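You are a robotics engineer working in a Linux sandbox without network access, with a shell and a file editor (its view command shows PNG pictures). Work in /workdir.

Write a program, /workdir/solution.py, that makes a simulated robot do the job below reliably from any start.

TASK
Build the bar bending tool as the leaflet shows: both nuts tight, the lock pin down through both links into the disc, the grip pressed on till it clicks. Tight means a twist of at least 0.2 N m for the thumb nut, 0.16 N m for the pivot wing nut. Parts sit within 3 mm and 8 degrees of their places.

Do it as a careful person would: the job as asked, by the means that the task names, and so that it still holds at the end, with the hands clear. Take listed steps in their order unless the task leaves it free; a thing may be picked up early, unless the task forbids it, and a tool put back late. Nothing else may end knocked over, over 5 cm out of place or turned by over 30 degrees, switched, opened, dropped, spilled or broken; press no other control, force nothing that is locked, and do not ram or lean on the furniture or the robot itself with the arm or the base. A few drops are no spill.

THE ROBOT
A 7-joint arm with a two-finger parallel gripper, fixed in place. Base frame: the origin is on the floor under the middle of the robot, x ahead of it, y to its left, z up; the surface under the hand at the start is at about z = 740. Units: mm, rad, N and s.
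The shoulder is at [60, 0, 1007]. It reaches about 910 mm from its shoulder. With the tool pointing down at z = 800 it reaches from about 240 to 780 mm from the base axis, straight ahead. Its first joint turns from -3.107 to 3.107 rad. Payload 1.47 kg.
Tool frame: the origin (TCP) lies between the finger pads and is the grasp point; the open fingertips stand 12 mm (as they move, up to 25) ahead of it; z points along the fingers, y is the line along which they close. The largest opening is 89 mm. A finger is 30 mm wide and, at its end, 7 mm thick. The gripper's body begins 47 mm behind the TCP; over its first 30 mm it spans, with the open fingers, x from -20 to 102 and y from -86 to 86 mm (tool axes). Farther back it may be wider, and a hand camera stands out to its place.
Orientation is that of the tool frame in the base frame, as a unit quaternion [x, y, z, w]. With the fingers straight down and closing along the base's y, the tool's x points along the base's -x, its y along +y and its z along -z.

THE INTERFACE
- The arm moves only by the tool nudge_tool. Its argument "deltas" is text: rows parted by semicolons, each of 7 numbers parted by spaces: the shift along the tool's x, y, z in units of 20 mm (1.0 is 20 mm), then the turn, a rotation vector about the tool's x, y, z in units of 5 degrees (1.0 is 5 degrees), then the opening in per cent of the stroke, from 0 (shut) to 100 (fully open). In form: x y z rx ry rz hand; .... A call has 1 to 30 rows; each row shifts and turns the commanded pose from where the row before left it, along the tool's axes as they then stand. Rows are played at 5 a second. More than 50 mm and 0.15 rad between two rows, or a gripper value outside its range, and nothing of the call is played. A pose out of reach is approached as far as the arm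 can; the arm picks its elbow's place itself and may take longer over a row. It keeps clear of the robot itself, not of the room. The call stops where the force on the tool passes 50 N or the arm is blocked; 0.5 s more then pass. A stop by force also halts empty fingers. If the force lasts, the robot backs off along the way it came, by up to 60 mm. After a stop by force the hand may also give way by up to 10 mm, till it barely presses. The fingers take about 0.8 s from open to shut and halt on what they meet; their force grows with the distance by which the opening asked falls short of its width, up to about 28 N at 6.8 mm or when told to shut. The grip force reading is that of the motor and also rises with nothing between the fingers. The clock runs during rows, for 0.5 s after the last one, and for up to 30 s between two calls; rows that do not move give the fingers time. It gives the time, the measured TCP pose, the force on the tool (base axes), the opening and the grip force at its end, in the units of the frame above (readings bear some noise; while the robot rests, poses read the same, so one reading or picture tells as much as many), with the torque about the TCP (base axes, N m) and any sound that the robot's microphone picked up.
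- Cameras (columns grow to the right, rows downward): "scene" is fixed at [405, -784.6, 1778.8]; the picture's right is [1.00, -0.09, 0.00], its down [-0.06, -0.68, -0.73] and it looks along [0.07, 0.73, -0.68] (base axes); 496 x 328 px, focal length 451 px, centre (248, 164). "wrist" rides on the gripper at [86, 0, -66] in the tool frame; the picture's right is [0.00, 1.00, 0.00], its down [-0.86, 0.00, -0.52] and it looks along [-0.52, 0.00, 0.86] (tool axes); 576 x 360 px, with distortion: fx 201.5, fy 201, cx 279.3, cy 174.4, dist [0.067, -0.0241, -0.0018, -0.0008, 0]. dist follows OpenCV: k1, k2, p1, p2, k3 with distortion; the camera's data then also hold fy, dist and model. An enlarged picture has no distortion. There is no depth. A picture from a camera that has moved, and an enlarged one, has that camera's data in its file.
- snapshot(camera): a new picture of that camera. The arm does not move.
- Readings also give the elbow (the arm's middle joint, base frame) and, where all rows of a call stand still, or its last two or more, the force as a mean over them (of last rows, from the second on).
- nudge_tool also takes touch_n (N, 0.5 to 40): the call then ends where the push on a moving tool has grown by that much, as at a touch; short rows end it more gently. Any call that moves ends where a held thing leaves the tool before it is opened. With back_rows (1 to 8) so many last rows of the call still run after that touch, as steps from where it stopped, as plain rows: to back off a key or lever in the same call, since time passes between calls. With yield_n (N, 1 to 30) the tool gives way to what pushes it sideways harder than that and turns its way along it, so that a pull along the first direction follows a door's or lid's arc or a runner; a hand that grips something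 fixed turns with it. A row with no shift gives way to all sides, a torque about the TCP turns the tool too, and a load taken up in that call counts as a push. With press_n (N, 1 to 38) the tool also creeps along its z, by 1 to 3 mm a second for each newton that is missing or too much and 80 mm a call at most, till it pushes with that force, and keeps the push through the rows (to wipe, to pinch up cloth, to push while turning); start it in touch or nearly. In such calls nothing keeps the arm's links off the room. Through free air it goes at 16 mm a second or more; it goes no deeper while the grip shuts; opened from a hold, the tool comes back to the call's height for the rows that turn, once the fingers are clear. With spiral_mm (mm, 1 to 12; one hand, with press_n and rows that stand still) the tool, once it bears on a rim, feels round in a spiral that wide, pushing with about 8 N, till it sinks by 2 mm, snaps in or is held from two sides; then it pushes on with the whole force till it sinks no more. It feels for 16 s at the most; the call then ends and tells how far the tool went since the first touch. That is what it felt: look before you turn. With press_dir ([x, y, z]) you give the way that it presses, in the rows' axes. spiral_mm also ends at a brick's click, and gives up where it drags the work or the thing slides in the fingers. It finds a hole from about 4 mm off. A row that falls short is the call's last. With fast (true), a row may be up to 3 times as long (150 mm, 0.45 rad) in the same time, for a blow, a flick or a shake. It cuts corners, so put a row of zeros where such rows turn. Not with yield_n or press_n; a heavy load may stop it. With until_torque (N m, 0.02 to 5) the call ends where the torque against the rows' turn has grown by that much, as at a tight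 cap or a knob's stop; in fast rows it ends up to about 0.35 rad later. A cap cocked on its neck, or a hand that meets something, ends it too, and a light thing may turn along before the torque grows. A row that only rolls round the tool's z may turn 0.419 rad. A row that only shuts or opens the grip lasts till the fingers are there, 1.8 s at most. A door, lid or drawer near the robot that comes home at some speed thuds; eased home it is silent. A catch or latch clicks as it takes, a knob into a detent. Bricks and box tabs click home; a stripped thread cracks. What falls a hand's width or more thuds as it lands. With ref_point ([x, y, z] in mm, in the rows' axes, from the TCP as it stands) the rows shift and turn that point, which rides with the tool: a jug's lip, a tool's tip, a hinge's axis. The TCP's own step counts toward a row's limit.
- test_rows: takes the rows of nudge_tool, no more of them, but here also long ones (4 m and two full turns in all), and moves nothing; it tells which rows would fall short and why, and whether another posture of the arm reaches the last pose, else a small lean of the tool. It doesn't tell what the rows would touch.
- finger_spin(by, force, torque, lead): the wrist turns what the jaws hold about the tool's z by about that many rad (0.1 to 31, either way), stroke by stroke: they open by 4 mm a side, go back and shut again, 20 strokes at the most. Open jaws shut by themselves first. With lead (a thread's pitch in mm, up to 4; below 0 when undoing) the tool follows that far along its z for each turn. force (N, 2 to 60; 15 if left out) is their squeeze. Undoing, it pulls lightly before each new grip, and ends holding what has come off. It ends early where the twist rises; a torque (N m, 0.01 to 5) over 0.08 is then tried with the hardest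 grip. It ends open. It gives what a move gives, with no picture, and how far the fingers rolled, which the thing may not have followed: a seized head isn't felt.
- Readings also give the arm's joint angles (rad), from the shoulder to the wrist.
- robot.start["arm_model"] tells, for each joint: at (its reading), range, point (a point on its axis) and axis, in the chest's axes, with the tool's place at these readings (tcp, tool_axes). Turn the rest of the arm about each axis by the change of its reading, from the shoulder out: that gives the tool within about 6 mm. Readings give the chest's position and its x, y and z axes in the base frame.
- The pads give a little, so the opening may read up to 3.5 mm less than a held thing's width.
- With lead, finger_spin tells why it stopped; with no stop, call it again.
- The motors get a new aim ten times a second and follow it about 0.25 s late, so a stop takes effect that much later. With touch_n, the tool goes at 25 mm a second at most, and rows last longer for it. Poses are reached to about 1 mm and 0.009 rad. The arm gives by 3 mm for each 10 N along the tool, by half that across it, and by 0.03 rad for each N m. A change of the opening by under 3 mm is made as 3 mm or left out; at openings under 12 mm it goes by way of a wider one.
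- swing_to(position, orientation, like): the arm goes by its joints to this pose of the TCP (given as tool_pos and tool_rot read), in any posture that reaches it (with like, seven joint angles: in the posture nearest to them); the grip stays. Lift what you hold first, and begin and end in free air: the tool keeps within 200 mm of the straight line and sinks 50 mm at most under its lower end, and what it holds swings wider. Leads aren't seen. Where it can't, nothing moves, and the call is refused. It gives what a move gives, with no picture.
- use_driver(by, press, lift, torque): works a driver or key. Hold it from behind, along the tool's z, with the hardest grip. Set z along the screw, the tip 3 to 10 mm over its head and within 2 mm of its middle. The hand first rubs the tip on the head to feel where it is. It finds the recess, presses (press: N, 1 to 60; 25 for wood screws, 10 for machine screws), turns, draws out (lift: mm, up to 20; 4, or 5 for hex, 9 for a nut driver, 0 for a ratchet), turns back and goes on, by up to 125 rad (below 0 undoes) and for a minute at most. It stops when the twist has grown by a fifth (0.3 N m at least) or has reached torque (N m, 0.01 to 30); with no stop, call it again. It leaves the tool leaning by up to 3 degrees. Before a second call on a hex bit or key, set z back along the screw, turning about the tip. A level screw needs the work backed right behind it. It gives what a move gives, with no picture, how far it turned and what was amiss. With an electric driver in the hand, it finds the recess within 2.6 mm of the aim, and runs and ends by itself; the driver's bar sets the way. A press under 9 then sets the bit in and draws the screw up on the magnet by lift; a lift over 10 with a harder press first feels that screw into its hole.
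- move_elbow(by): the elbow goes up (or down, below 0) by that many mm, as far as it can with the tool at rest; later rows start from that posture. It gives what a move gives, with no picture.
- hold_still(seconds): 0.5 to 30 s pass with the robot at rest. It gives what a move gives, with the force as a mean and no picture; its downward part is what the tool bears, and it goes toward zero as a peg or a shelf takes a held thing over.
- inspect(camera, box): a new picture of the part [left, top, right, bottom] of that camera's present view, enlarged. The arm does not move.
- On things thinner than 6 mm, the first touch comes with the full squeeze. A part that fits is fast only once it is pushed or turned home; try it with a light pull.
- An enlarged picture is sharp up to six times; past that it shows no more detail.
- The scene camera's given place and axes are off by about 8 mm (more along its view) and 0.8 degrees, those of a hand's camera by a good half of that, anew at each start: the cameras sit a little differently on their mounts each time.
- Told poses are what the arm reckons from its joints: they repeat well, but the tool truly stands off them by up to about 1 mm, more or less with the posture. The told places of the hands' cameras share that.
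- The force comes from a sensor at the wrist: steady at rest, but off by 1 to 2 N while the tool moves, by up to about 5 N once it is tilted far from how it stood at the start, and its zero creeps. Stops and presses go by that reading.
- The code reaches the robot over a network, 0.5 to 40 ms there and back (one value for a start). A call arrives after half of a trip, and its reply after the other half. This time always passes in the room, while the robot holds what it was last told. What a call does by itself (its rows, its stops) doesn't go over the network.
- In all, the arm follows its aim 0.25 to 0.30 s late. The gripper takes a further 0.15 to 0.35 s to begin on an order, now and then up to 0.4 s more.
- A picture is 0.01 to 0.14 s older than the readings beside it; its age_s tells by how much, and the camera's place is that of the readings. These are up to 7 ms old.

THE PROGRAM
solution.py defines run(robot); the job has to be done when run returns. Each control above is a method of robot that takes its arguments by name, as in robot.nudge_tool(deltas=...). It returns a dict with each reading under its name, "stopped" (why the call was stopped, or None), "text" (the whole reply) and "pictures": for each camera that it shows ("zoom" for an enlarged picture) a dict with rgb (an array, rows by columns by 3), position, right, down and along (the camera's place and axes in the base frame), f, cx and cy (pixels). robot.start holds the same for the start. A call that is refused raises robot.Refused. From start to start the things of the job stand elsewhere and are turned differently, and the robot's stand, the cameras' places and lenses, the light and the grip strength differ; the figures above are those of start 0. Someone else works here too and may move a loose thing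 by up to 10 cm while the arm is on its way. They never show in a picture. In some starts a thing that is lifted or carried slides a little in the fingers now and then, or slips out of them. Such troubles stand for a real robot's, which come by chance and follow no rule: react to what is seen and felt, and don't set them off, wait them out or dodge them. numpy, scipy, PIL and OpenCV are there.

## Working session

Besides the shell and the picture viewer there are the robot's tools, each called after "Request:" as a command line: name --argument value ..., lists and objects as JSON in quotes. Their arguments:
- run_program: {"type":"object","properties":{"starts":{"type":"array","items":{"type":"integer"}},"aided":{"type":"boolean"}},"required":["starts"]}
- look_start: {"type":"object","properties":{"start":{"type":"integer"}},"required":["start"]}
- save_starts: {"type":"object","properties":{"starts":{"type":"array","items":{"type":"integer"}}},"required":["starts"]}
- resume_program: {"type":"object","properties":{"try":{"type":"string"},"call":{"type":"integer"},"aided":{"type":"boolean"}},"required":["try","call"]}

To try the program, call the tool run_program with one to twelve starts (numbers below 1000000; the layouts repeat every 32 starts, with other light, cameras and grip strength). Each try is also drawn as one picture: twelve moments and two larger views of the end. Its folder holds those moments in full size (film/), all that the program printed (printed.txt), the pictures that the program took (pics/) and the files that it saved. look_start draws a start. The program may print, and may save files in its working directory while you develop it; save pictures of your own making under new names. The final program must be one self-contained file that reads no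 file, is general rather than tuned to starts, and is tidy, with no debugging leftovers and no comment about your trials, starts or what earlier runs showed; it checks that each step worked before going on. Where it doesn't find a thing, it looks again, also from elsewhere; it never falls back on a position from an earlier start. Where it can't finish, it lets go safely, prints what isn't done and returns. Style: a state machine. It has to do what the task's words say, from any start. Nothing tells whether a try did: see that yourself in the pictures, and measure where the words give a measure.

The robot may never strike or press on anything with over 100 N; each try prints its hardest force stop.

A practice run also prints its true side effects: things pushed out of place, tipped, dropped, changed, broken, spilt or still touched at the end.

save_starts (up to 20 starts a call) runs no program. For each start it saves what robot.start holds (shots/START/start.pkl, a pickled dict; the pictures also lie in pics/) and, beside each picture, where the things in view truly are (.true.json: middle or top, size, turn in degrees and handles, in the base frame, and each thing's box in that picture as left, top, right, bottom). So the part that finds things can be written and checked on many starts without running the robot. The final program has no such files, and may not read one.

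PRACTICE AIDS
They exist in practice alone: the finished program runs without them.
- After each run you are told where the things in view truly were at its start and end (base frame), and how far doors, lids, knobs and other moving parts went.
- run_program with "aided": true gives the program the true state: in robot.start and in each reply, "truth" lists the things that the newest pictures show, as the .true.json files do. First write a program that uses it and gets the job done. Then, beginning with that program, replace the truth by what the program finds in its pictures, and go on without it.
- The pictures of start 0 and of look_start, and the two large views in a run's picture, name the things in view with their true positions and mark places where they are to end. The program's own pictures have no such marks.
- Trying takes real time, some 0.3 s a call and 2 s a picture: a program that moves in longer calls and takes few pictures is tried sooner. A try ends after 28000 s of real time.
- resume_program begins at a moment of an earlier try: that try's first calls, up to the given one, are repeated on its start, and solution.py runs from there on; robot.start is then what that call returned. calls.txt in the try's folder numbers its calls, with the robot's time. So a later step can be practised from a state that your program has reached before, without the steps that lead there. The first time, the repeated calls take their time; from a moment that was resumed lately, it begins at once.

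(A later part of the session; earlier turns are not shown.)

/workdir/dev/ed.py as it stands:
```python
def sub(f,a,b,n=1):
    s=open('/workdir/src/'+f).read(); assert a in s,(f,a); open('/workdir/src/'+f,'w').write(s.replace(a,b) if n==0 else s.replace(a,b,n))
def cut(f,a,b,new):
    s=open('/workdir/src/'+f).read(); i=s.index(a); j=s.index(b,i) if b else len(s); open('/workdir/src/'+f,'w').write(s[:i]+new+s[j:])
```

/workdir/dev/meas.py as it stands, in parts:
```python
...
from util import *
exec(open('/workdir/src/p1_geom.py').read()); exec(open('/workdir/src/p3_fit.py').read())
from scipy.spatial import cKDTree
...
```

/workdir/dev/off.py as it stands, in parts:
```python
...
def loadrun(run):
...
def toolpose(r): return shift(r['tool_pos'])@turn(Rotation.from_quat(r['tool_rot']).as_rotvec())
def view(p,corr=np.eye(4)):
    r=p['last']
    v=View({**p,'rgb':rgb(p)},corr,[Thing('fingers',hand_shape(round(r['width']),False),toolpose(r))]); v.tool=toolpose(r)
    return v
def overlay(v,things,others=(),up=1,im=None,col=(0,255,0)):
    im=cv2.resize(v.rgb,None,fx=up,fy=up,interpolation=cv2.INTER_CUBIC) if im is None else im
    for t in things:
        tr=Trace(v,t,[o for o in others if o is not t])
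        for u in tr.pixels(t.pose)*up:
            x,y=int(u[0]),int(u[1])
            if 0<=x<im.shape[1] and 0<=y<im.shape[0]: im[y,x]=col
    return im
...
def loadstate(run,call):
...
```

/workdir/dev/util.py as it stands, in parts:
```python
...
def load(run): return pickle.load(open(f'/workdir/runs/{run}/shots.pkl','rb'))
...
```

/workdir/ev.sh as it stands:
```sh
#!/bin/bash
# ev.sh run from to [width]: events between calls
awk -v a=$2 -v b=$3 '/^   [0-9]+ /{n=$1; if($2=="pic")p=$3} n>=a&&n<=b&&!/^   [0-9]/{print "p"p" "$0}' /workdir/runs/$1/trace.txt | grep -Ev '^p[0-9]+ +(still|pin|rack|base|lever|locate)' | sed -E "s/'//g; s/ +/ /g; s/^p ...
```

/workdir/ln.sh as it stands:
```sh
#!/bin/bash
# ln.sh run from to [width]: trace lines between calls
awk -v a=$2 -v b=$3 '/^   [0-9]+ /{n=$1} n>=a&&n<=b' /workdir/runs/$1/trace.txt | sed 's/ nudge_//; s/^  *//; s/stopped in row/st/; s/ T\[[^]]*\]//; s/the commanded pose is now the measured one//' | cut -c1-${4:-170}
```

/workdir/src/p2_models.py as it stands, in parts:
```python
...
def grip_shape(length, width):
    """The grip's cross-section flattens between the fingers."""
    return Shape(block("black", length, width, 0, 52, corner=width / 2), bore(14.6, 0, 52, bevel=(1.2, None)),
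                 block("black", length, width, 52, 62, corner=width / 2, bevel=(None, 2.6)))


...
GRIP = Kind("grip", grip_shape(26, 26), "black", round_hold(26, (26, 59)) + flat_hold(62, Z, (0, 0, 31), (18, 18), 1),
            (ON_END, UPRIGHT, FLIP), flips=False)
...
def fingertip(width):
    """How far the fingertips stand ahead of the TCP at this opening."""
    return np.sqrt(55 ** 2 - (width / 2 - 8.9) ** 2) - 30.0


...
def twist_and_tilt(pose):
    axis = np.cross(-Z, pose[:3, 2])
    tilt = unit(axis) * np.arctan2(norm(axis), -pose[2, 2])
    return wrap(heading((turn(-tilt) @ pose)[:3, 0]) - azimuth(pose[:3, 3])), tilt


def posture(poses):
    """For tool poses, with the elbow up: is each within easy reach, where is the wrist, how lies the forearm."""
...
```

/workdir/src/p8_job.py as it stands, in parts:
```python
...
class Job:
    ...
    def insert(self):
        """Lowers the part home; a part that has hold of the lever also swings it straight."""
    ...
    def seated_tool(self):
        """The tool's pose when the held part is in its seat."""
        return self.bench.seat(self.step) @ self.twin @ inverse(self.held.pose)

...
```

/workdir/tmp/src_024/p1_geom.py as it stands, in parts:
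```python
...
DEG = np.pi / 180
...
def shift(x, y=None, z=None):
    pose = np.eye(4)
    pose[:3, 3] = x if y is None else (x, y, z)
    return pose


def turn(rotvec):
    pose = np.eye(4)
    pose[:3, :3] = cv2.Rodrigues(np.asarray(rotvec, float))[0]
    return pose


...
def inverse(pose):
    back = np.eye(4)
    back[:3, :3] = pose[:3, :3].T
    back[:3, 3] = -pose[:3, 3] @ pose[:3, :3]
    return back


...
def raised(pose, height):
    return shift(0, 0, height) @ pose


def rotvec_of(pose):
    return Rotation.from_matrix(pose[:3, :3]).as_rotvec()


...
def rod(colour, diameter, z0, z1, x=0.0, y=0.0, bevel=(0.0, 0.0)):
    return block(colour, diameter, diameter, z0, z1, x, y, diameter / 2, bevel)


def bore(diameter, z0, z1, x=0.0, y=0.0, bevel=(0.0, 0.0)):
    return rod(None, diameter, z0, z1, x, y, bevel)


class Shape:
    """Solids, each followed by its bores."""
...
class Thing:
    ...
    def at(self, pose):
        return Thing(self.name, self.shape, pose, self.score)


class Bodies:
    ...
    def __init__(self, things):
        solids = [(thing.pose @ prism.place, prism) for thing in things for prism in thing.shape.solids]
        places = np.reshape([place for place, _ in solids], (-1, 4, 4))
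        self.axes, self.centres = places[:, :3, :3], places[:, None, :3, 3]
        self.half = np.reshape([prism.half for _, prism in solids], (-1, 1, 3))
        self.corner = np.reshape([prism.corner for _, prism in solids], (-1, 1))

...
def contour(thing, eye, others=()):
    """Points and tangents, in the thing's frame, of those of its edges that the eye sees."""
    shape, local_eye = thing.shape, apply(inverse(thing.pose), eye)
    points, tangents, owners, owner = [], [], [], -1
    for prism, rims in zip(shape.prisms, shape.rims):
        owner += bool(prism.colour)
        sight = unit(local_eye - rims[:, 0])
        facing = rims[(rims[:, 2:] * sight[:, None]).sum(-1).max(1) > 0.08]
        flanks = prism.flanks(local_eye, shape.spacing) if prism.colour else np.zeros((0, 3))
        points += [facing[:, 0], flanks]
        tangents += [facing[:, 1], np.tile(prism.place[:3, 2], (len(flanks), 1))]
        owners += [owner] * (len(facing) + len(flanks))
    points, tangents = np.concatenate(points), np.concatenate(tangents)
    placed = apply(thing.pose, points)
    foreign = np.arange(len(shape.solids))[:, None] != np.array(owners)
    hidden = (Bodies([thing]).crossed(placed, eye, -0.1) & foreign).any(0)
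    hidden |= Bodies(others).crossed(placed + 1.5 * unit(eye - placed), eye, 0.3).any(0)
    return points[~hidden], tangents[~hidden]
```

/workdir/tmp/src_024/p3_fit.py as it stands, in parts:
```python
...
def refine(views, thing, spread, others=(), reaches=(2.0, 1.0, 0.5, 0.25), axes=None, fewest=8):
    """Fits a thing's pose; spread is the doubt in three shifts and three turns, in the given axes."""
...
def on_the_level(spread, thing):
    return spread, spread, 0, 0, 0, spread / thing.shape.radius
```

View /workdir/tmp/a.png

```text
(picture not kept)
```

```bash
cd /workdir && cat > /tmp/t6.py <<'EOF'
exec(open('/workdir/dev/off.py').read())
start,log,pics=loadrun('026_start4')
for i in (352,353,354):
    print(log[i][1]); print(' | '.join(l for l in log[i][2]['text'].split('\n') if not l.startswith(('chest','joint','elbow'))))
for n in (131,132,133):
    print(n,[(t['name'],t.get('middle')) for t in pics[n]['truth'] if 'shoul' in t['name'] or 'link' in t['name']])
EOF
python3 /tmp/t6.py; for r in runs/02[156]*; do echo -n "$r: "; awk '/^== /{on=($2=="INSERT" && $3>=10 && $3<=12)} on&&/touch_n/{match($0,/F\[[^]]*\]/); printf "%s ",substr($0,RSTART,RLENGTH)} on&&/^insert/{printf "%s; ",$NF}' $r/trace.txt; echo; done
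```

```text
{'deltas': '-0.01472 -0.00176 0.05817 0.00153 0.01096 0.00381 0.00000; -0.01542 0.00005 0.05798 0.00000 0.00000 0.00000 0.00000; -0.01542 0.00005 0.05798 0.00000 0.00000 0.00000 0.00000; -0.01542 0.00005 0.05798 0.00000 0.00000 0.00000 0.00000; -0.01542 0.00005 0.05798 0.00000 0.00000 0.00000 0.00000; -0.01542 0.00005 0.05798 0.00000 0.00000 0.00000 0.00000; -0.01542 0.00005 0.05798 0.00000 0.00000 0.00000 0.00000; -0.01542 0.00005 0.05798 0.00000 0.00000 0.00000 0.00000; -0.01542 0.00005 0.05798 0.00000 0.00000 0.00000 0.00000; -0.01508 0.00005 0.05670 0.00000 0.00000 0.00000 0.00000', 'touch_n': 8}
time_s: 587.6 | tool_pos: [520.1, 11.0, 801.8] | tool_rot: [0.701, 0.702, 0.091, -0.09] | contact_force: [-5.8, 3.3, 18.9] | ft_torque: [0.85, -0.43, -0.02] | width: 13.6 | finger_force: 28.7
{'deltas': '0.00000 0.00000 0.00000 0.00000 0.00000 0.00000 22.54791'}
time_s: 589.2 | tool_pos: [520.4, 11.2, 801.9] | tool_rot: [0.701, 0.702, 0.09, -0.09] | contact_force: [-0.1, 0.3, -0.3] | mean force: [-0.15, 0.25, -0.33] | ft_torque: [-0.03, -0.01, 0.01] | width: 19.5 | finger_force: 0.1
{'deltas': '0.10955 -0.00012 -0.41433 0.00000 0.00000 0.00000 22.54791; 0.10955 -0.00012 -0.41433 0.00000 0.00000 0.00000 22.54791; 0.10955 -0.00012 -0.41433 0.00000 0.00000 0.00000 22.54791; 0.10955 -0.00012 -0.41433 0.00000 0.00000 0.00000 22.54791; 0.10955 -0.00012 -0.41433 0.00000 0.00000 0.00000 22.54791; 0.10955 -0.00012 -0.41433 0.00000 0.00000 0.00000 22.54791; 0.10955 -0.00012 -0.41433 0.00000 0.00000 0.00000 22.54791; 0.00000 0.00000 0.00000 0.00000 0.00000 0.00000 22.54791'}
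time_s: 591.4 | tool_pos: [519.3, 11.4, 859.9] | tool_rot: [0.701, 0.701, 0.091, -0.094] | contact_force: [-0.1, 0.5, -0.3] | ft_torque: [-0.06, -0.01, 0.01] | width: 19.5 | finger_force: 0.0
131 [('lever link', None), ('lever link', None), ('shouldered pin', None), ('shouldered pin', None), ('shouldered pin', None)]
132 [('lever link', None), ('lever link', None), ('shouldered pin', None), ('shouldered pin', None), ('shouldered pin', None)]
133 [('lever link', None), ('lever link', None), ('shouldered pin', None), ('shouldered pin', None), ('shouldered pin', None)]
runs/021_start0: F[-0.3,-0.2,1.2] -0.53]; F[-0.2,0.0,2.2] -0.06]; F[-0.5,0.2,2.4] -0.19]; 
runs/021_start1: F[-1.1,0.3,3.1] -0.42]; F[0.4,0.2,-0.4] ]; F[-0.4,0.4,2.1] ]; F[-0.7,-0.2,3.2] -0.09]; 
runs/021_start4: 
runs/021_start5: F[0.5,-0.2,2.6] -0.12]; F[-0.1,-0.1,1.6] 0.34]; F[-0.1,-0.4,2.1] 0.04]; 
runs/021_start6: F[0.1,-1.8,3.5] 0.57]; F[-1.1,0.6,3.9] 0.45]; F[-0.6,0.0,3.9] 0.87]; 
runs/021_start8: F[-1.0,-0.6,2.9] -0.32]; F[0.3,-0.2,0.0] 5.65]; F[0.1,-0.1,1.3] -0.15]; F[-0.7,0.0,2.5] -0.45]; 
runs/025_start1: F[0.6,0.6,1.5] -0.49]; F[-0.5,0.2,3.7] 0.15]; F[-1.0,-0.5,4.5] -0.19]; 
runs/025_start14: 
runs/025_start15: F[-0.3,1.0,1.9] -0.09]; F[-0.2,0.7,1.9] -0.08]; F[-1.1,0.2,2.2] -0.57]; 
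runs/025_start2: F[-0.9,-0.6,4.3] -0.02]; F[-1.2,-0.3,2.8] -0.22]; F[-0.6,-0.3,1.5] -0.69]; 
runs/025_start6: 
runs/025_start8: F[-0.6,-0.1,2.9] 0.11]; F[-0.7,0.0,3.3] -0.23]; F[-0.5,-0.2,2.4] -0.22]; 
runs/026_start10: F[0.0,-0.5,0.7] 6.29]; F[0.4,-0.2,0.4] 6.19]; F[-1.6,-2.1,3.5] 0.09]; F[-1.2,-0.6,4.4] 0.36]; F[0.2,-0.1,2.8] F[-1.1,-0.6,4.7] 0.35]; 
runs/026_start11: F[-0.7,0.1,2.8] -0.76]; F[-0.3,0.4,2.7] -0.09]; F[-0.2,1.3,3.8] 0.24]; 
runs/026_start14: F[-1.8,-1.0,5.2] 0.63]; F[-1.7,-0.8,4.6] -0.06]; F[-1.1,0.0,3.1] ]; 
runs/026_start15: F[-0.6,1.7,3.8] -0.07]; F[-0.6,1.8,3.1] -0.27]; F[-1.3,0.9,3.9] -0.09]; 
runs/026_start16: F[0.2,0.0,2.6] -0.51]; F[0.9,0.0,2.0] -0.12]; F[-0.2,0.3,2.6] -0.11]; 
runs/026_start17: F[-0.4,0.3,2.7] -0.12]; F[0.6,0.8,1.3] -0.46]; F[-0.3,0.1,2.9] ]; 
runs/026_start4: F[-0.9,-0.1,2.4] -0.08]; F[-1.2,0.3,3.5] 0.14]; F[-5.8,3.3,18.9] 0.07]; 
runs/026_start6: F[-0.8,-0.7,4.1] 0.75]; F[0.0,0.3,2.8] 0.35]; F[-0.9,0.3,3.6] ]; 
```

```bash
cd /workdir && ./ln.sh 026_start10 566 606 150 | grep -v "^seen\|^second\|^lever\|pic\|^base" | sed 's/{touch_n: \([0-9]*\)}/T\1/; s/ j7 [-0-9.]*//' | cut -c1-190; ./ev.sh 026_start4 565 656 | cut -c1-900; ./ev.sh 026_start6 625 690 | cut -c1-900
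```

```text
566 t990.5 n1  p[647.6,155.1,763.3] F[-1.0,-0.2,2.5] w54.3/26.5 
567 t992.2 n6  p[647.7,155.1,807.2] F[0.6,0.5,-0.6] w54.3/25.8 
in hand 0.80 [-0.48  2.17 -0.29] [-0.18 -0.02  0.25]
== PUT_ASIDE 19 grip @568
569 t994.8 n10  p[568.1,49.0,807.3] F[0.4,0.4,-0.9] w54.3/25.8 
in hand 0.84 [ 0.56  0.43 -0.21] [-0.16 -0.07  0.14]
571 t998.9 n23 T4 p[568.2,49.1,762.9] F[0.5,0.6,0.2] w54.3/26.3 st 18 TOUCH
572 t1000.2 n1  p[568.2,49.1,762.9] F[0.8,0.2,-0.3] w68.4/0.1 
573 t1002.4 n8  p[567.6,49.0,823.3] F[0.6,0.6,-0.7] w68.4/0.0 
== SEARCH 19 grip @573
574 t1005.0 n10  p[501.1,41.5,1047.2] F[0.6,0.5,0.0] w0.0/22.2 
== CHOOSE 19 grip @576
577 t1009.2 n17  p[573.0,71.1,911.7] F[0.4,0.0,-0.3] w0.0/21.8 
plan True 8.43 [-16.94   0.    45.1 ] [ 0.87  0.   -0.5 ]
== TAKE 19 grip @578
579 t1016.8 n30  p[574.4,63.0,815.0] F[0.7,0.0,-0.4] w35.9/0.0 
580 t1017.5 n1  p[574.5,63.1,815.2] F[0.6,0.0,-0.4] w35.9/0.0 
581 t1018.8 move_e n1 {by: 150} p[574.6,63.2,815.4] F[0.3,0.0,-0.1] w35.9/0.0 out of reach,approached as far as the arm can: row 1
hover 0.75 [-0.03 -0.13  0.  ]
583 t1022.4 n15 T5 p[574.6,63.4,769.0] F[0.4,0.3,-0.2] w35.9/0.2 
584 t1023.7 n1  p[574.5,63.6,769.4] F[-0.2,0.5,0.3] w22.1/27.9 
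585 t1025.5 n6  p[574.3,63.6,814.6] F[0.4,0.4,-0.5] w22.1/27.5 
in hand first 0.41
in hand 0.52 [ 2.95 -0.21 -3.09] [-0.12  7.81  0.23]
== ALIGN 19 grip @586
587 t1030.8 n22  p[566.7,170.1,893.0] F[0.8,0.3,-1.0] w22.1/27.8 
588 t1031.8 n2  p[565.7,170.1,888.8] F[1.1,-0.1,-0.9] w22.1/27.7 
in hand first 0.50
in hand 0.50 [ 0.1  -0.36  0.03] [-0.01 -0.02  0.02]
591 t1033.1 n1  p[564.9,169.7,882.1] F[0.7,-0.3,-0.9] w22.1/28.0 
== INSERT 19 grip @591
592 t1035.1 n16 T8 p[565.1,170.8,879.2] F[0.4,0.4,0.1] w22.1/27.6 st 7 TOUCH
insert True [ 0.42  0.71 52.24]
593 t1036.6 n14 T8 p[565.3,170.7,879.2] F[0.4,0.7,0.5] w22.1/28.1 st 5 TOUCH
insert True [ 0.62  0.61 52.24]
594 t1053.8 n4 {press_n: 12,spiral_mm: 3} p[564.6,170.2,879.3] F[4.8,-1.9,7.3] w22.1/27.9 the tool went since the first touch: [-0.9,-0.5,0.2
spiral [-0.08  0.11 52.34]
595 t1055.1 n13 T8 p[564.6,170.2,879.2] F[1.3,-0.7,1.1] w22.1/27.7 st 4 TOUCH
insert True [-0.08  0.11 52.24]
596 t1072.3 n4 {press_n: 12,spiral_mm: 3} p[562.7,168.2,879.1] F[3.4,1.9,5.8] w22.4/28.7 the tool went since the first touch: [-1.3,-1.9,0.2]
spiral [-1.98 -1.89 52.14]
597 t1073.4 n13 T8 p[563.9,169.5,879.1] F[0.5,0.6,0.5] w22.1/28.0 st 3 TOUCH
insert True [-0.78 -0.59 52.14]
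598 t1090.6 n4 {press_n: 12,spiral_mm: 3} p[563.3,168.7,879.0] F[1.9,-3.2,9.1] w22.1/27.7 the tool went since the first touch: [-1.0,-0.3,0.1
spiral [-1.38 -1.39 52.04]
!! INSERT the grip does not go home
== RECOVER 19 grip @598
599 t1093.3 n11 T20 p[561.4,171.3,926.8] F[1.2,0.1,-1.2] w22.1/27.8 
== ALIGN 19 grip @599
600 t1094.7 n4  p[564.2,171.4,892.5] F[0.9,0.1,-0.7] w22.1/28.2 
601 t1095.6 n2  p[564.3,171.4,889.1] F[1.2,0.1,-1.1] w22.1/28.2 
in hand first 0.53
in hand 0.53 [ 0.14 -0.19  0.58] [ 0.05  0.9  -0.12]
604 t1097.3 n1  p[564.8,170.3,882.3] F[1.2,0.0,-1.3] w22.1/27.4 
== INSERT 19 grip @604
605 t1099.2 n16 T8 p[565.9,170.3,878.8] F[0.3,0.1,0.9] w22.1/28.2 st 7 TOUCH
insert True [ 0.66  1.06 51.72]
606 t1100.8 n13 T8 p[565.7,170.1,878.8] F[0.7,0.3,0.7] w22.1/28.1 st 5 TOUCH
insert True [ 0.46  0.86 51.72]
p186 in hand first 0.51;p186 in hand 0.51 [-0.22 -0.04 -0.64] [ 0 -0.23 0.03];PUT_ASIDE@568;p187 in hand first 0.52;p187 in hand 0.52 [-0.76 0.4 -0.38] [-0.01 -0.06 0.02];SEARCH@574;p189 seen [433 369 753] [grip/0/-90 0.83, grip/0/90 0.67]
CHOOSE@577;p190 seen [433 369 753] [grip/0/-90 0.76, grip/0/90 0.56];p190 second 0.76;p190 plan True 7.35 [-16.94 0 45.1 ] [ 0.87 0 -0.5 ];TAKE@579;p191 hover 0.83 [-0.1 0.27 0 ];p192 in hand first 0.50;p192 in hand 0.59 [ 3.76 0.15 -2.72] [-0.06 7.07 0.11];ALIGN@585;p193 in hand first 0.58;p193 in hand 0.58 [ 0.27 -0.26 0.22] [-0.02 0.49 0.04];INSERT@590;p194 insert True [ 0.53 -0.45 51.28];p194 insert True [ 0.53 -0.55 51.28];p194 spiral [ 1.23 -5.15 40.18];p194 insert True [ 0.43 -3.75 40.38];p194 spiral [ 0.63 -3.35 36.88];p194 insert True [ 0.03 -3.15 36.68];p194 spiral [-0.37 -3.95 31.68];p194 !! INSERT the grip does not go home
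RECOVER@597;REVIEW@600;SEARCH@602;p202 seen [584 366 771] [plain stop pin/1/0 0.63];p203 seen [583 403 771] [plain stop pin/1/0 0.73];p209 seen [502 -63 771] [grip/1/0 0.37, grip/-1/-90 0.33]
CHOOSE@626;p210 seen [502 -63 771] [grip/1/0 0.26, grip/-1/-90 0.25];p210 made out grip 0.66 [511.75 -67.07 813.76] [-0.03 -0.01 1 ];p210 second 0.66;p210 plan True 0.29 [ 0 0 48.35] [ 0 0 -1];TAKE@628;p211 hover 0.53 [ 0.02 -0.13 0 ];p212 in hand first 0.36;p212 in hand 0.46 [ 4.96 0.24 -2 ] [0.16 5.02 0 ];ALIGN@634;p213 in hand first 0.56;p213 in hand 0.56 [ 0.19 0.07 -1.29] [ 0.13 -1.66 -0.01];INSERT@639;p214 insert True [ 0.99 0.33 53.99];p214 insert True [ 0.29 0.13 53.79];p214 spiral [-4.31 -1.27 3.69];p214 insert False [-4.31 -1.27 3.69];PRESS@644;p214 press 20 False [ 2.72 -1.01 0.82];p214 press 30 True [ 4.22 -1.21 -0.08];STRAIGHTEN@649;CHECK@654;p215 check 0.64 [ 0.44 0.49 -0.7 ] 0.00;FINISH@656;
p228 seen [547 55 753] [grip/0/34 0.74, grip/0/-146 0.57, large former/0/-55 0.16, large former/0/12;p228 second 0.74;p228 plan False 0.02 [21.1 0 42.25] [-1 0 -0];TAKE@625;p229 hover 0.69 [-0.35 -0.26 0 ];p230 in hand first 0.52;p230 in hand 0.52 [ 0.01 -0.19 -0.75] [ 0.01 0.57 -0.1 ];PUT_ASIDE@631;p231 in hand first 0.54;p231 in hand 0.54 [ 0.37 0.07 -0.06] [ 0 0.02 -0.1 ];SEARCH@636;p233 seen [260 428 753] [grip/0/59 0.84, grip/0/-121 0.70]
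CHOOSE@639;p234 seen [260 428 753] [grip/0/59 0.78, grip/0/-121 0.58];p234 second 0.78;p234 plan True 7.43 [16.94 0 45.1 ] [-0.87 0 -0.5 ];TAKE@641;p235 hover 0.60 [-0.67 -0.14 0 ];p236 in hand first 0.51;p236 in hand 0.51 [ 0.46 -0.36 -0.8 ] [-0.19 0.51 -0.39];ALIGN@647;p237 in hand 0.65 [ 0.02 -0.04 0.2 ] [-0.08 -0.07 -0.14];INSERT@652;p238 insert True [ 1.19 0.83 52.78];p238 insert True [ 0.39 0.93 52.88];p238 spiral [ 1.09 0.03 52.48];p238 insert True [ 0.99 -0.07 52.68];p238 spiral [ 1.69 -0.37 52.08];p238 insert True [ 1.09 0.43 52.58];p238 spiral [0.49 3.93 1.98];p238 !! INSERT the grip does not go home
RECOVER@659;ALIGN@660;p239 in hand first 0.53;p239 in hand 0.53 [ 0.6 0.25 -1.49] [-0 -0.66 0 ];INSERT@665;p240 insert True [ 0.71 0.16 51.34];p240 insert True [ 0.61 0.66 50.94];p240 spiral [0.41 0.56 3.34];p240 insert False [0.41 0.56 3.34];PRESS@670;p240 press 20 False [ 2.88 -1.16 0.32];p240 press 30 True [ 3.28 -0.96 -0.88];STRAIGHTEN@676;CHECK@682;p241 check 0.57 [-0.47 1.14 -0.15] 0.00;FINISH@684;p242 real 2228.60 cpu 150.69 pics 242;
```

```bash
cd /workdir && cat > dev/gripcases.py <<'EOF'
exec(open('/workdir/dev/off.py').read())
import re
def cases(pat='02[156]*'):
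    for d in sorted(glob.glob('/workdir/runs/'+pat)):
        run=d.split('/')[-1]; st=pickle.load(open(d+'/states.pkl','rb')); start,log,pics=loadrun(run)
        for c in sorted(st):
            if st[c][3]=='TAKE' and st[c][0]['part'][1]=='grip':
                job=loadstate(run,c); ps=[p for p in pics[1:] if p['call']>c][:3]
                nxt=[st[k][3] for k in sorted(st) if k>c][:2]
                if nxt[0] not in('ALIGN','PUT_ASIDE'): continue
                vs=[view(p,job.arm.correction) for p in ps]
                part=refine([vs[0]],job.plan.part,on_the_level(2,job.plan.part))[0]
                r=[r for _,k,r in log[ps[0]['call']:] if 'tool_pos' in r and r['finger_force']>15][0]
                held=part.at(inverse(toolpose(r))@part.pose)
                yield run,c,job,held,[(v,p['last']['width']) for v,p in zip(vs[1:],ps[1:]) if p['last']['width']>5 and p['last']['finger_force']>10],nxt
EOF
cat > /tmp/t7.py <<'EOF'
exec(open('/workdir/dev/gripcases.py').read())
ims=[]
for run,c,job,held,vs,nxt in cases('026*'):
    if nxt[0]!='ALIGN': continue
    print(run,c,job.plan.grasp[:3,3],job.plan.grasp[:3,2],job.plan.grasp[2,0].round(2),[w for _,w in vs])
    if run[9:] in('10','4','6','14') and not any(run==r for r,_ in ims):
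      for v,w in vs:
        p=held.at(v.tool@held.pose); p.shape=grip_shape(25.4,w-1.5)
        im=(255*(v.rgb/255.)**0.6).astype(np.uint8)
        ims.append((run,overlay(v,[p],im=im)[:,108:468]))
cv2.imwrite('tmp/a.png',np.vstack([np.hstack([i for _,i in ims[k::2]]) for k in (0,1)])[...,::-1])
EOF
python3 /tmp/t7.py
```

```text
026_start10 578 [-16.94   0.    45.1 ] [ 0.87  0.   -0.5 ] -0.87 [22.1, 22.1]
026_start10 626 [-16.94   0.    45.1 ] [ 0.87  0.   -0.5 ] -0.87 [22.1, 22.1]
026_start10 674 [-16.94   0.    45.1 ] [ 0.87  0.   -0.5 ] -0.87 [22.1, 22.1]
026_start10 719 [-16.94   0.    45.1 ] [ 0.87  0.   -0.5 ] -0.87 [22.1, 22.1]
026_start11 552 [16.94  0.   45.1 ] [-0.87  0.   -0.5 ] 0.87 [21.6, 21.6]
026_start14 562 [-16.94   0.    45.1 ] [ 0.87  0.   -0.5 ] -0.87 [23.7, 23.7]
026_start15 593 [-16.94   0.    45.1 ] [ 0.87  0.   -0.5 ] -0.87 [22.4, 22.4]
026_start16 687 [-16.94   0.    45.1 ] [ 0.87  0.   -0.5 ] -0.87 [22.3, 22.3]
026_start17 565 [16.94  0.   45.1 ] [-0.87  0.   -0.5 ] 0.87 [23.8, 23.8]
026_start4 579 [-16.94   0.    45.1 ] [ 0.87  0.   -0.5 ] -0.87 [21.6, 21.6]
026_start4 628 [ 0.    0.   48.35] [ 0.  0. -1.] 0.0 [25.6, 25.6]
026_start6 641 [16.94  0.   45.1 ] [-0.87  0.   -0.5 ] 0.87 [22.1, 22.1]
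```

View /workdir/tmp/a.png

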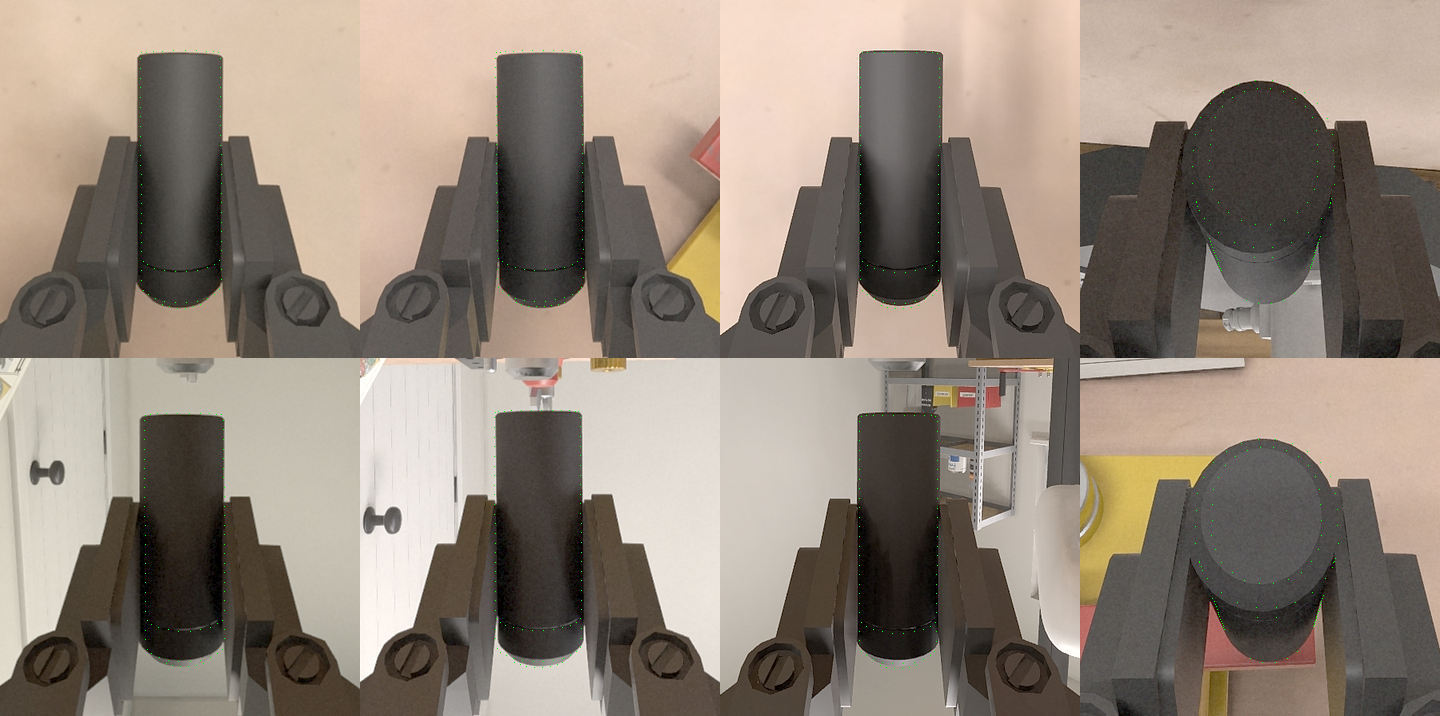

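```bash
cd /workdir && python3 - <<'EOF'
import sys; sys.path.insert(0,'/workdir/dev')
from ed import *
sub('p1_geom.py','self.axes, self.centres = places[:, :3, :3], places[:, None, :3, 3]','self.axes, self.centres = np.linalg.inv(places[:, :3, :3]).transpose(0, 2, 1), places[:, None, :3, 3]')
EOF
cat > /tmp/t8.py <<'EOF'
exec(open('/workdir/dev/gripcases.py').read())
def squashed(shape,sx,sy): return Shape(*(replace(p,place=np.diag([sx,sy,1,1])@p.place) for p in shape.prisms))
for run,c,job,held,vs,nxt in cases('02[56]*'):
    out=[]
    for v,w in vs[:1]:
        if w>30: continue
        p=held.at(v.tool@held.pose); res=[]
        for dx,dy in product((25,26,27,28,29),np.arange(-2,1.1,.5)):
            p.shape=squashed(GRIP.shape,dx/26,(w+dy)/26)
            q,s=refine([v],p,(.3,.5,.3,0.003,.003,.003),axes=v.tool,reaches=(1,.5,.25)); res.append((s,dx,dy,(q.middle-p.middle)@v.tool[:3,:3]))
        s,dx,dy,d=max(res,key=lambda r:r[0]); print(run,c,job.plan.grasp[:3,2].round(1),w,'s%.2f'%s,dx,dy,d.round(1))
job=loadstate('026_start16',614); print(twist_and_tilt(job.arm.aim),job.arm.aim[:3,3],twist_and_tilt(job.seated_tool),job.seated_tool[:3,3],[posture(raised(job.seated_tool,h))[0] for h in (0,50,60,66)],posture(job.arm.aim)[0])
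EOF
python3 /tmp/t8.py;  ./ev.sh 026_start16 604 720 | cut -c1-600 | sed -E 's/p[0-9]+ seen[^;]*;//g'
```

```text
025_start1 565 [ 0.9  0.  -0.5] 24.0 s0.68 25 -1.0 [ 0.   0.8 -0. ]
025_start15 547 [1.  0.  0.3] 23.6 s0.56 25 -0.5 [-0.   0.2  0. ]
025_start2 501 [-0.9  0.  -0.5] 23.1 s0.50 26 -0.5 [-0.1  0.  -0. ]
025_start8 527 [-0.9  0.  -0.5] 22.9 s0.50 26 -0.5 [-0.1 -0.4 -0. ]
026_start10 578 [ 0.9  0.  -0.5] 22.1 s0.55 25 0.5 [-0.2 -0.1 -0. ]
026_start10 626 [ 0.9  0.  -0.5] 22.1 s0.68 25 0.0 [-0.1  0.3  0.1]
026_start10 674 [ 0.9  0.  -0.5] 22.1 s0.45 25 0.0 [ 0.  -1.   0.1]
026_start10 719 [ 0.9  0.  -0.5] 22.1 s0.61 25 0.0 [-0.2 -1.  -0.1]
026_start11 552 [-0.9  0.  -0.5] 21.6 s0.49 25 0.0 [-0.1  0.  -0.1]
026_start14 562 [ 0.9  0.  -0.5] 23.7 s0.67 25 -1.0 [-0.2  0.3 -0.1]
026_start15 577 [1.  0.  0.3] 23.6 s0.45 26 -1.0 [ 0.  -0.7  0. ]
026_start15 593 [ 0.9  0.  -0.5] 22.4 s0.64 25 0.0 [-0.1  0.5  0. ]
026_start16 649 [1. 0. 0.] 22.9 s0.44 25 -0.5 [-0.   0.1  0. ]
026_start16 687 [ 0.9  0.  -0.5] 22.3 s0.58 25 0.5 [-0.1  0.1  0.1]
026_start17 565 [-0.9  0.  -0.5] 23.8 s0.55 26 -0.5 [-0.2  0.1 -0.1]
026_start4 560 [1. 0. 0.] 22.7 s0.60 25 -0.5 [-0.3 -0.  -0.2]
026_start4 579 [ 0.9  0.  -0.5] 21.6 s0.71 25 0.0 [0.2 0.2 0.2]
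026_start4 628 [ 0.  0. -1.] 25.6 s0.43 25 0.0 [0.1 0.3 0. ]
026_start6 625 [-1.  0. -0.] 23.1 s0.46 26 -1.0 [-0.3 -0.2 -0.2]
026_start6 641 [-0.9  0.  -0.5] 22.1 s0.36 26 0.0 [-0.1 -0.4 -0.1]
(np.float64(1.338323000034923), array([ 0.46, -0.24,  0.  ])) [ 554.2  -124.39  814.77] (np.float64(-1.4608701803688153), array([ 1.03, -0.27,  0.  ])) [ 666.81 -231.99  826.78] [np.False_, np.True_, np.True_, np.False_] True
p204 check 0.59 [0.37 0.12 0.15] 0.00
CHOOSE@605;p206 second 0.71;p206 plan True 7.61 [-16.94 0 45.1 ] [ 0.87 0 -0.5 ];TAKE@608;p207 hover 0.77 [0.1 0.33 0 ];p208 in hand first 0.57;p208 in hand 0.57 [ 0.37 -0.56 -0.3 ] [-0.05 1.18 0.11];ALIGN@614;p208 !! ALIGN there is no clear way for the hand
RECOVER@614;ALIGN@615;p208 !! ALIGN there is no clear way for the hand
RECOVER@615;PUT_ASIDE@616;p209 in hand first 0.59;p209 in hand 0.59 [ 0.18 0.31 -0.05] [-0.07 0.56 0.11];REVIEW@621;SEARCH@623;p213 seen [538 198 753] [grip/0/-119 0.70, grip/0/61 0.61]
CHOOSE@627;p214 second 0.70;p214 plan True 7.47 [-16.94 0 45.1 ] [ 0.87 0 -0.5 ];TAKE@629;p215 hover 0.72 [0.09 0.1 0 ];p216 in hand first 0.42;p216 in hand 0.53 [ 2.88 0.19 -3.74] [ 0.02 7.48 -0.04];ALIGN@635;p216 !! ALIGN there is no clear way for the hand
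RECOVER@635;ALIGN@636;p216 !! ALIGN there is no clear way for the hand
RECOVER@636;PUT_ASIDE@637;p217 in hand first 0.50;p217 in hand 0.50 [ 0.2 -0.02 0.04] [-0 0.28 0.01];REVIEW@642;SEARCH@644;p220 seen [540 194 753] [grip/0/-120 0.72, grip/0/60 0.62]
CHOOSE@647;p221 second 0.73;p221 plan False 0.04 [-21.1 0 42.25] [1 0 0];TAKE@649;p222 hover 0.56 [0.07 0.18 0 ];p223 in hand first 0.37;p223 in hand 0.37 [ 0.02 0.08 -0.34] [ 0 1.35 -0.02];PUT_ASIDE@655;p224 in hand first 0.44;p224 in hand 0.44 [ 0.11 -0.1 -0.67] [ 0 1.75 -0.25];REVIEW@660;SEARCH@662;p227 seen [542 197 753] [grip/0/-120 0.71, grip/0/60 0.62]
CHOOSE@665;p228 second 0.72;p228 plan True 7.47 [-16.94 0 45.1 ] [ 0.87 0 -0.5 ];TAKE@667;p229 hover 0.68 [0 0.48 0 ];p230 in hand first 0.40;p230 in hand 0.52 [ 3.36 0.22 -2.79] [ 0.03 7.35 -0.07];ALIGN@673;p230 !! ALIGN there is no clear way for the hand
RECOVER@673;ALIGN@674;p230 !! ALIGN there is no clear way for the hand
RECOVER@674;PUT_ASIDE@675;p231 in hand first 0.51;p231 in hand 0.51 [-0.05 0.24 -0.36] [ 0.02 0.34 -0.05];REVIEW@680;SEARCH@682;p234 seen [540 194 753] [grip/0/-120 0.70, grip/0/60 0.60]
CHOOSE@685;p235 second 0.70;p235 plan True 7.47 [-16.94 0 45.1 ] [ 0.87 0 -0.5 ];TAKE@687;p236 hover 0.73 [-0.28 0.1 0 ];p237 in hand first 0.46;p237 in hand 0.46 [-0.19 -0.52 0.23] [0.01 0.24 0 ];ALIGN@694;p238 in hand first 0.48;p238 in hand 0.48 [ 0.51 -0.29 0.06] [-0.01 -0.2 0.03];INSERT@700;p239 insert True [ 0.28 -0.53 49.37];p239 insert False [-0.22 0.27 19.97];PRESS@704;p239 press 20 False [ 1.58 -2.04 0.82];p239 press 30 False [ 2.68 -3.04 0.32];p239 press 38 True [ 3.78 -3.04 -0.38];STRAIGHTEN@710;CHECK@715;p240 check 0.59 [-
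```

```bash
cd /workdir && cat > /tmp/t9.py <<'EOF'
exec(open('/workdir/dev/gripcases.py').read())
def squashed(shape,sx,sy): return Shape(*(replace(p,place=np.diag([sx,sy,1,1])@p.place) for p in shape.prisms))
G=Shape(rod("black",26,0,52,bevel=(0.6,0)),bore(14.6,0,52,bevel=(1.2,None)),rod("black",26,52,62,bevel=(None,2.6)))
ims=[]
for run,c,job,held,vs,nxt in cases('02[56]*'):
    if nxt[0]!='ALIGN': continue
    s=f'{run} {c} {job.plan.grasp[0,2]:.1f}'
    for v,w in vs:
        if w>30: continue
        part=held.at(v.tool@held.pose); part.shape=squashed(G,25.5/26,min(w-.3,25.5)/26); pads=v.tool@shift(0,0,fingertip(w)-10)
        def fitted(aside,down,pitch):
            start = part.at(raised(pads @ shift(aside * X) @ turn(pitch * Y) @ inverse(pads) @ part.pose, -down))
            return refine([v], start, (2, 1, 2, 0.01, 0.05, 0.01), axes=pads)
        def d(f): return ' %.2f %s %.0f'%(f[1],(inverse(part.pose)@f[0].pose)[:3,3].round(1),rotvec_of(inverse(part.pose)@f[0].pose)[1]/DEG)
        a=fitted(0,0,0); b=max((fitted(*slide) for slide in product((0, -4, 4), (0, 4, 8), (0, -0.12, 0.12))), key=lambda fit: fit[1])
        s+=' |'+d(a)+(d(b) if b[1]>a[1]+.02 else '')
        if job.plan.grasp[0,2]<.5: ims.append(overlay(v,[a[0]],im=(255*(v.rgb/255.)**0.55).astype(np.uint8))[50:330,168:408])
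    print(s)
ims=ims[:12]
cv2.imwrite('tmp/a.png',np.vstack([np.hstack(ims[k::2]) for k in (0,1)])[...,::-1])
EOF
python3 /tmp/t9.py | sed 's/  */ /g'
```

```text
025_start1 565 0.9 | 0.53 [1.6 1. 0.1] -2 | 0.54 [ 0.5 -0.4 0.4] -1
025_start2 501 -0.9 | 0.48 [ 0.1 0.1 -0.4] -0 | 0.58 [ 0.5 0.1 -0.8] -0
025_start8 527 -0.9 | 0.46 [ 0.1 -0.5 -0.2] 0 0.61 [-10. -0.6 -0.7] 10 | 0.55 [-0.2 -0.7 -1.4] -0
026_start10 578 0.9 | 0.62 [-1. -0.2 0. ] 1 | 0.59 [-0.7 -0.6 -0.1] 1
026_start10 626 0.9 | 0.59 [-1. 0.3 -0.3] 1 | 0.60 [-1. -0.1 -0. ] 1
026_start10 674 0.9 | 0.55 [-0.9 -1.3 -0.4] 1 0.57 [-4. -1.2 -0.7] 4 | 0.59 [-0.6 -1.2 -0.3] 1
026_start10 719 0.9 | 0.57 [-0.5 -0.9 0.1] 0 0.59 [-2.4 -1.1 -0.3] 2 | 0.63 [-0.5 -0.9 -0.1] 0 0.66 [-2.2 -1.1 -0.5] 1
026_start11 552 -0.9 | 0.54 [0.2 0. 0.8] 0 | 0.60 [ 0.4 -0.8 0. ] 0 0.64 [-7.2 -0.5 -0.4] 8
026_start14 562 0.9 | 0.58 [1.4 0.5 0.4] -1 | 0.58 [ 1. 0.6 -0.1] 0
026_start15 593 0.9 | 0.62 [-0.8 0.6 -0.1] 1 | 0.59 [-0.8 -0.3 0.2] 1
026_start16 687 0.9 | 0.54 [-0.6 0. -0.2] 1 0.57 [-2.1 0.2 -0.6] 2 | 0.55 [-1.1 -0.1 -0.7] 1 0.58 [-2.1 -0.1 -1.1] 1
026_start17 565 -0.9 | 0.50 [ 0.4 0.1 -0.6] -0 | 0.55 [ 0.3 -0.1 -1. ] -0
026_start4 579 0.9 | 0.64 [ 0.3 0.1 -0.8] -0 0.68 [-2. 0.3 -1.1] 1 | 0.64 [-0.7 -0. -0.9] 0
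026_start4 628 0.0 | 0.55 [-1.3 0.2 0.9] 1 | 0.56 [-1.3 0.2 1.1] 1
026_start6 641 -0.9 | 0.49 [ 0.3 -0.2 1.1] 1 | 0.54 [ 0.1 -0.2 0.5] 0
```

View /workdir/tmp/a.png

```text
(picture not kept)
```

```bash
cd /workdir && sed -i 's/\.max(1) > 0\.08\]/.max(1) > 0.02]/' src/p1_geom.py && python3 /tmp/t9.py | sed 's/  */ /g' | grep -- " -0.9 |"
```

```text
025_start2 501 -0.9 | 0.50 [ 0.1 0.1 -0.4] -0 | 0.59 [ 0.5 0.1 -0.7] -0
025_start8 527 -0.9 | 0.46 [ 0.1 -0.5 -0.1] 0 0.61 [-9.9 -0.5 -0.6] 10 | 0.56 [-0.3 -0.7 -1.3] -0
026_start11 552 -0.9 | 0.56 [0.2 0.1 0.9] 1 | 0.62 [ 0.4 -0.8 0.2] 0
026_start17 565 -0.9 | 0.51 [ 0.4 0.1 -0.5] -0 | 0.56 [ 0.2 -0.1 -0.9] -0
026_start6 641 -0.9 | 0.51 [ 0.3 -0.2 1.2] 1 | 0.55 [ 0.1 -0.2 0.6] 0
```

```bash
cd /workdir && sed -i 's/\.max(1) > 0\.02\]/.max(1) > 0]/' src/p1_geom.py && sed -i 's/if job.plan.grasp\[0,2\]<.5: ims.append(overlay(v,\[a\[0\]\],im=\(.*\))\[50:330,168:408\])/if run in("025_start8",): ims+=[cv2.resize(overlay(v,[f[0]],im=\1)[50:330,168:408],None,fx=1.5,fy=1.5) for f in (a,b)]/' /tmp/t9.py && python3 /tmp/t9.py | sed 's/  */ /g' | grep -- " -0.9 |"
```

```text
025_start2 501 -0.9 | 0.50 [ 0. 0.1 -0.4] -0 | 0.60 [ 0.5 0.1 -0.7] -0
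025_start8 527 -0.9 | 0.46 [ 0.1 -0.5 -0.1] 0 0.52 [-9.5 -0.4 -0.5] 9 | 0.56 [-0.3 -0.7 -1.3] -0
026_start11 552 -0.9 | 0.56 [0.2 0.1 1. ] 1 | 0.62 [ 0.4 -0.8 0.2] 0
026_start17 565 -0.9 | 0.51 [ 0.4 0.1 -0.5] -0 | 0.56 [ 0.2 -0.1 -0.9] -0
026_start6 641 -0.9 | 0.52 [ 0.3 -0.2 1.2] 1 | 0.56 [ 0.1 -0.2 0.6] 0
```

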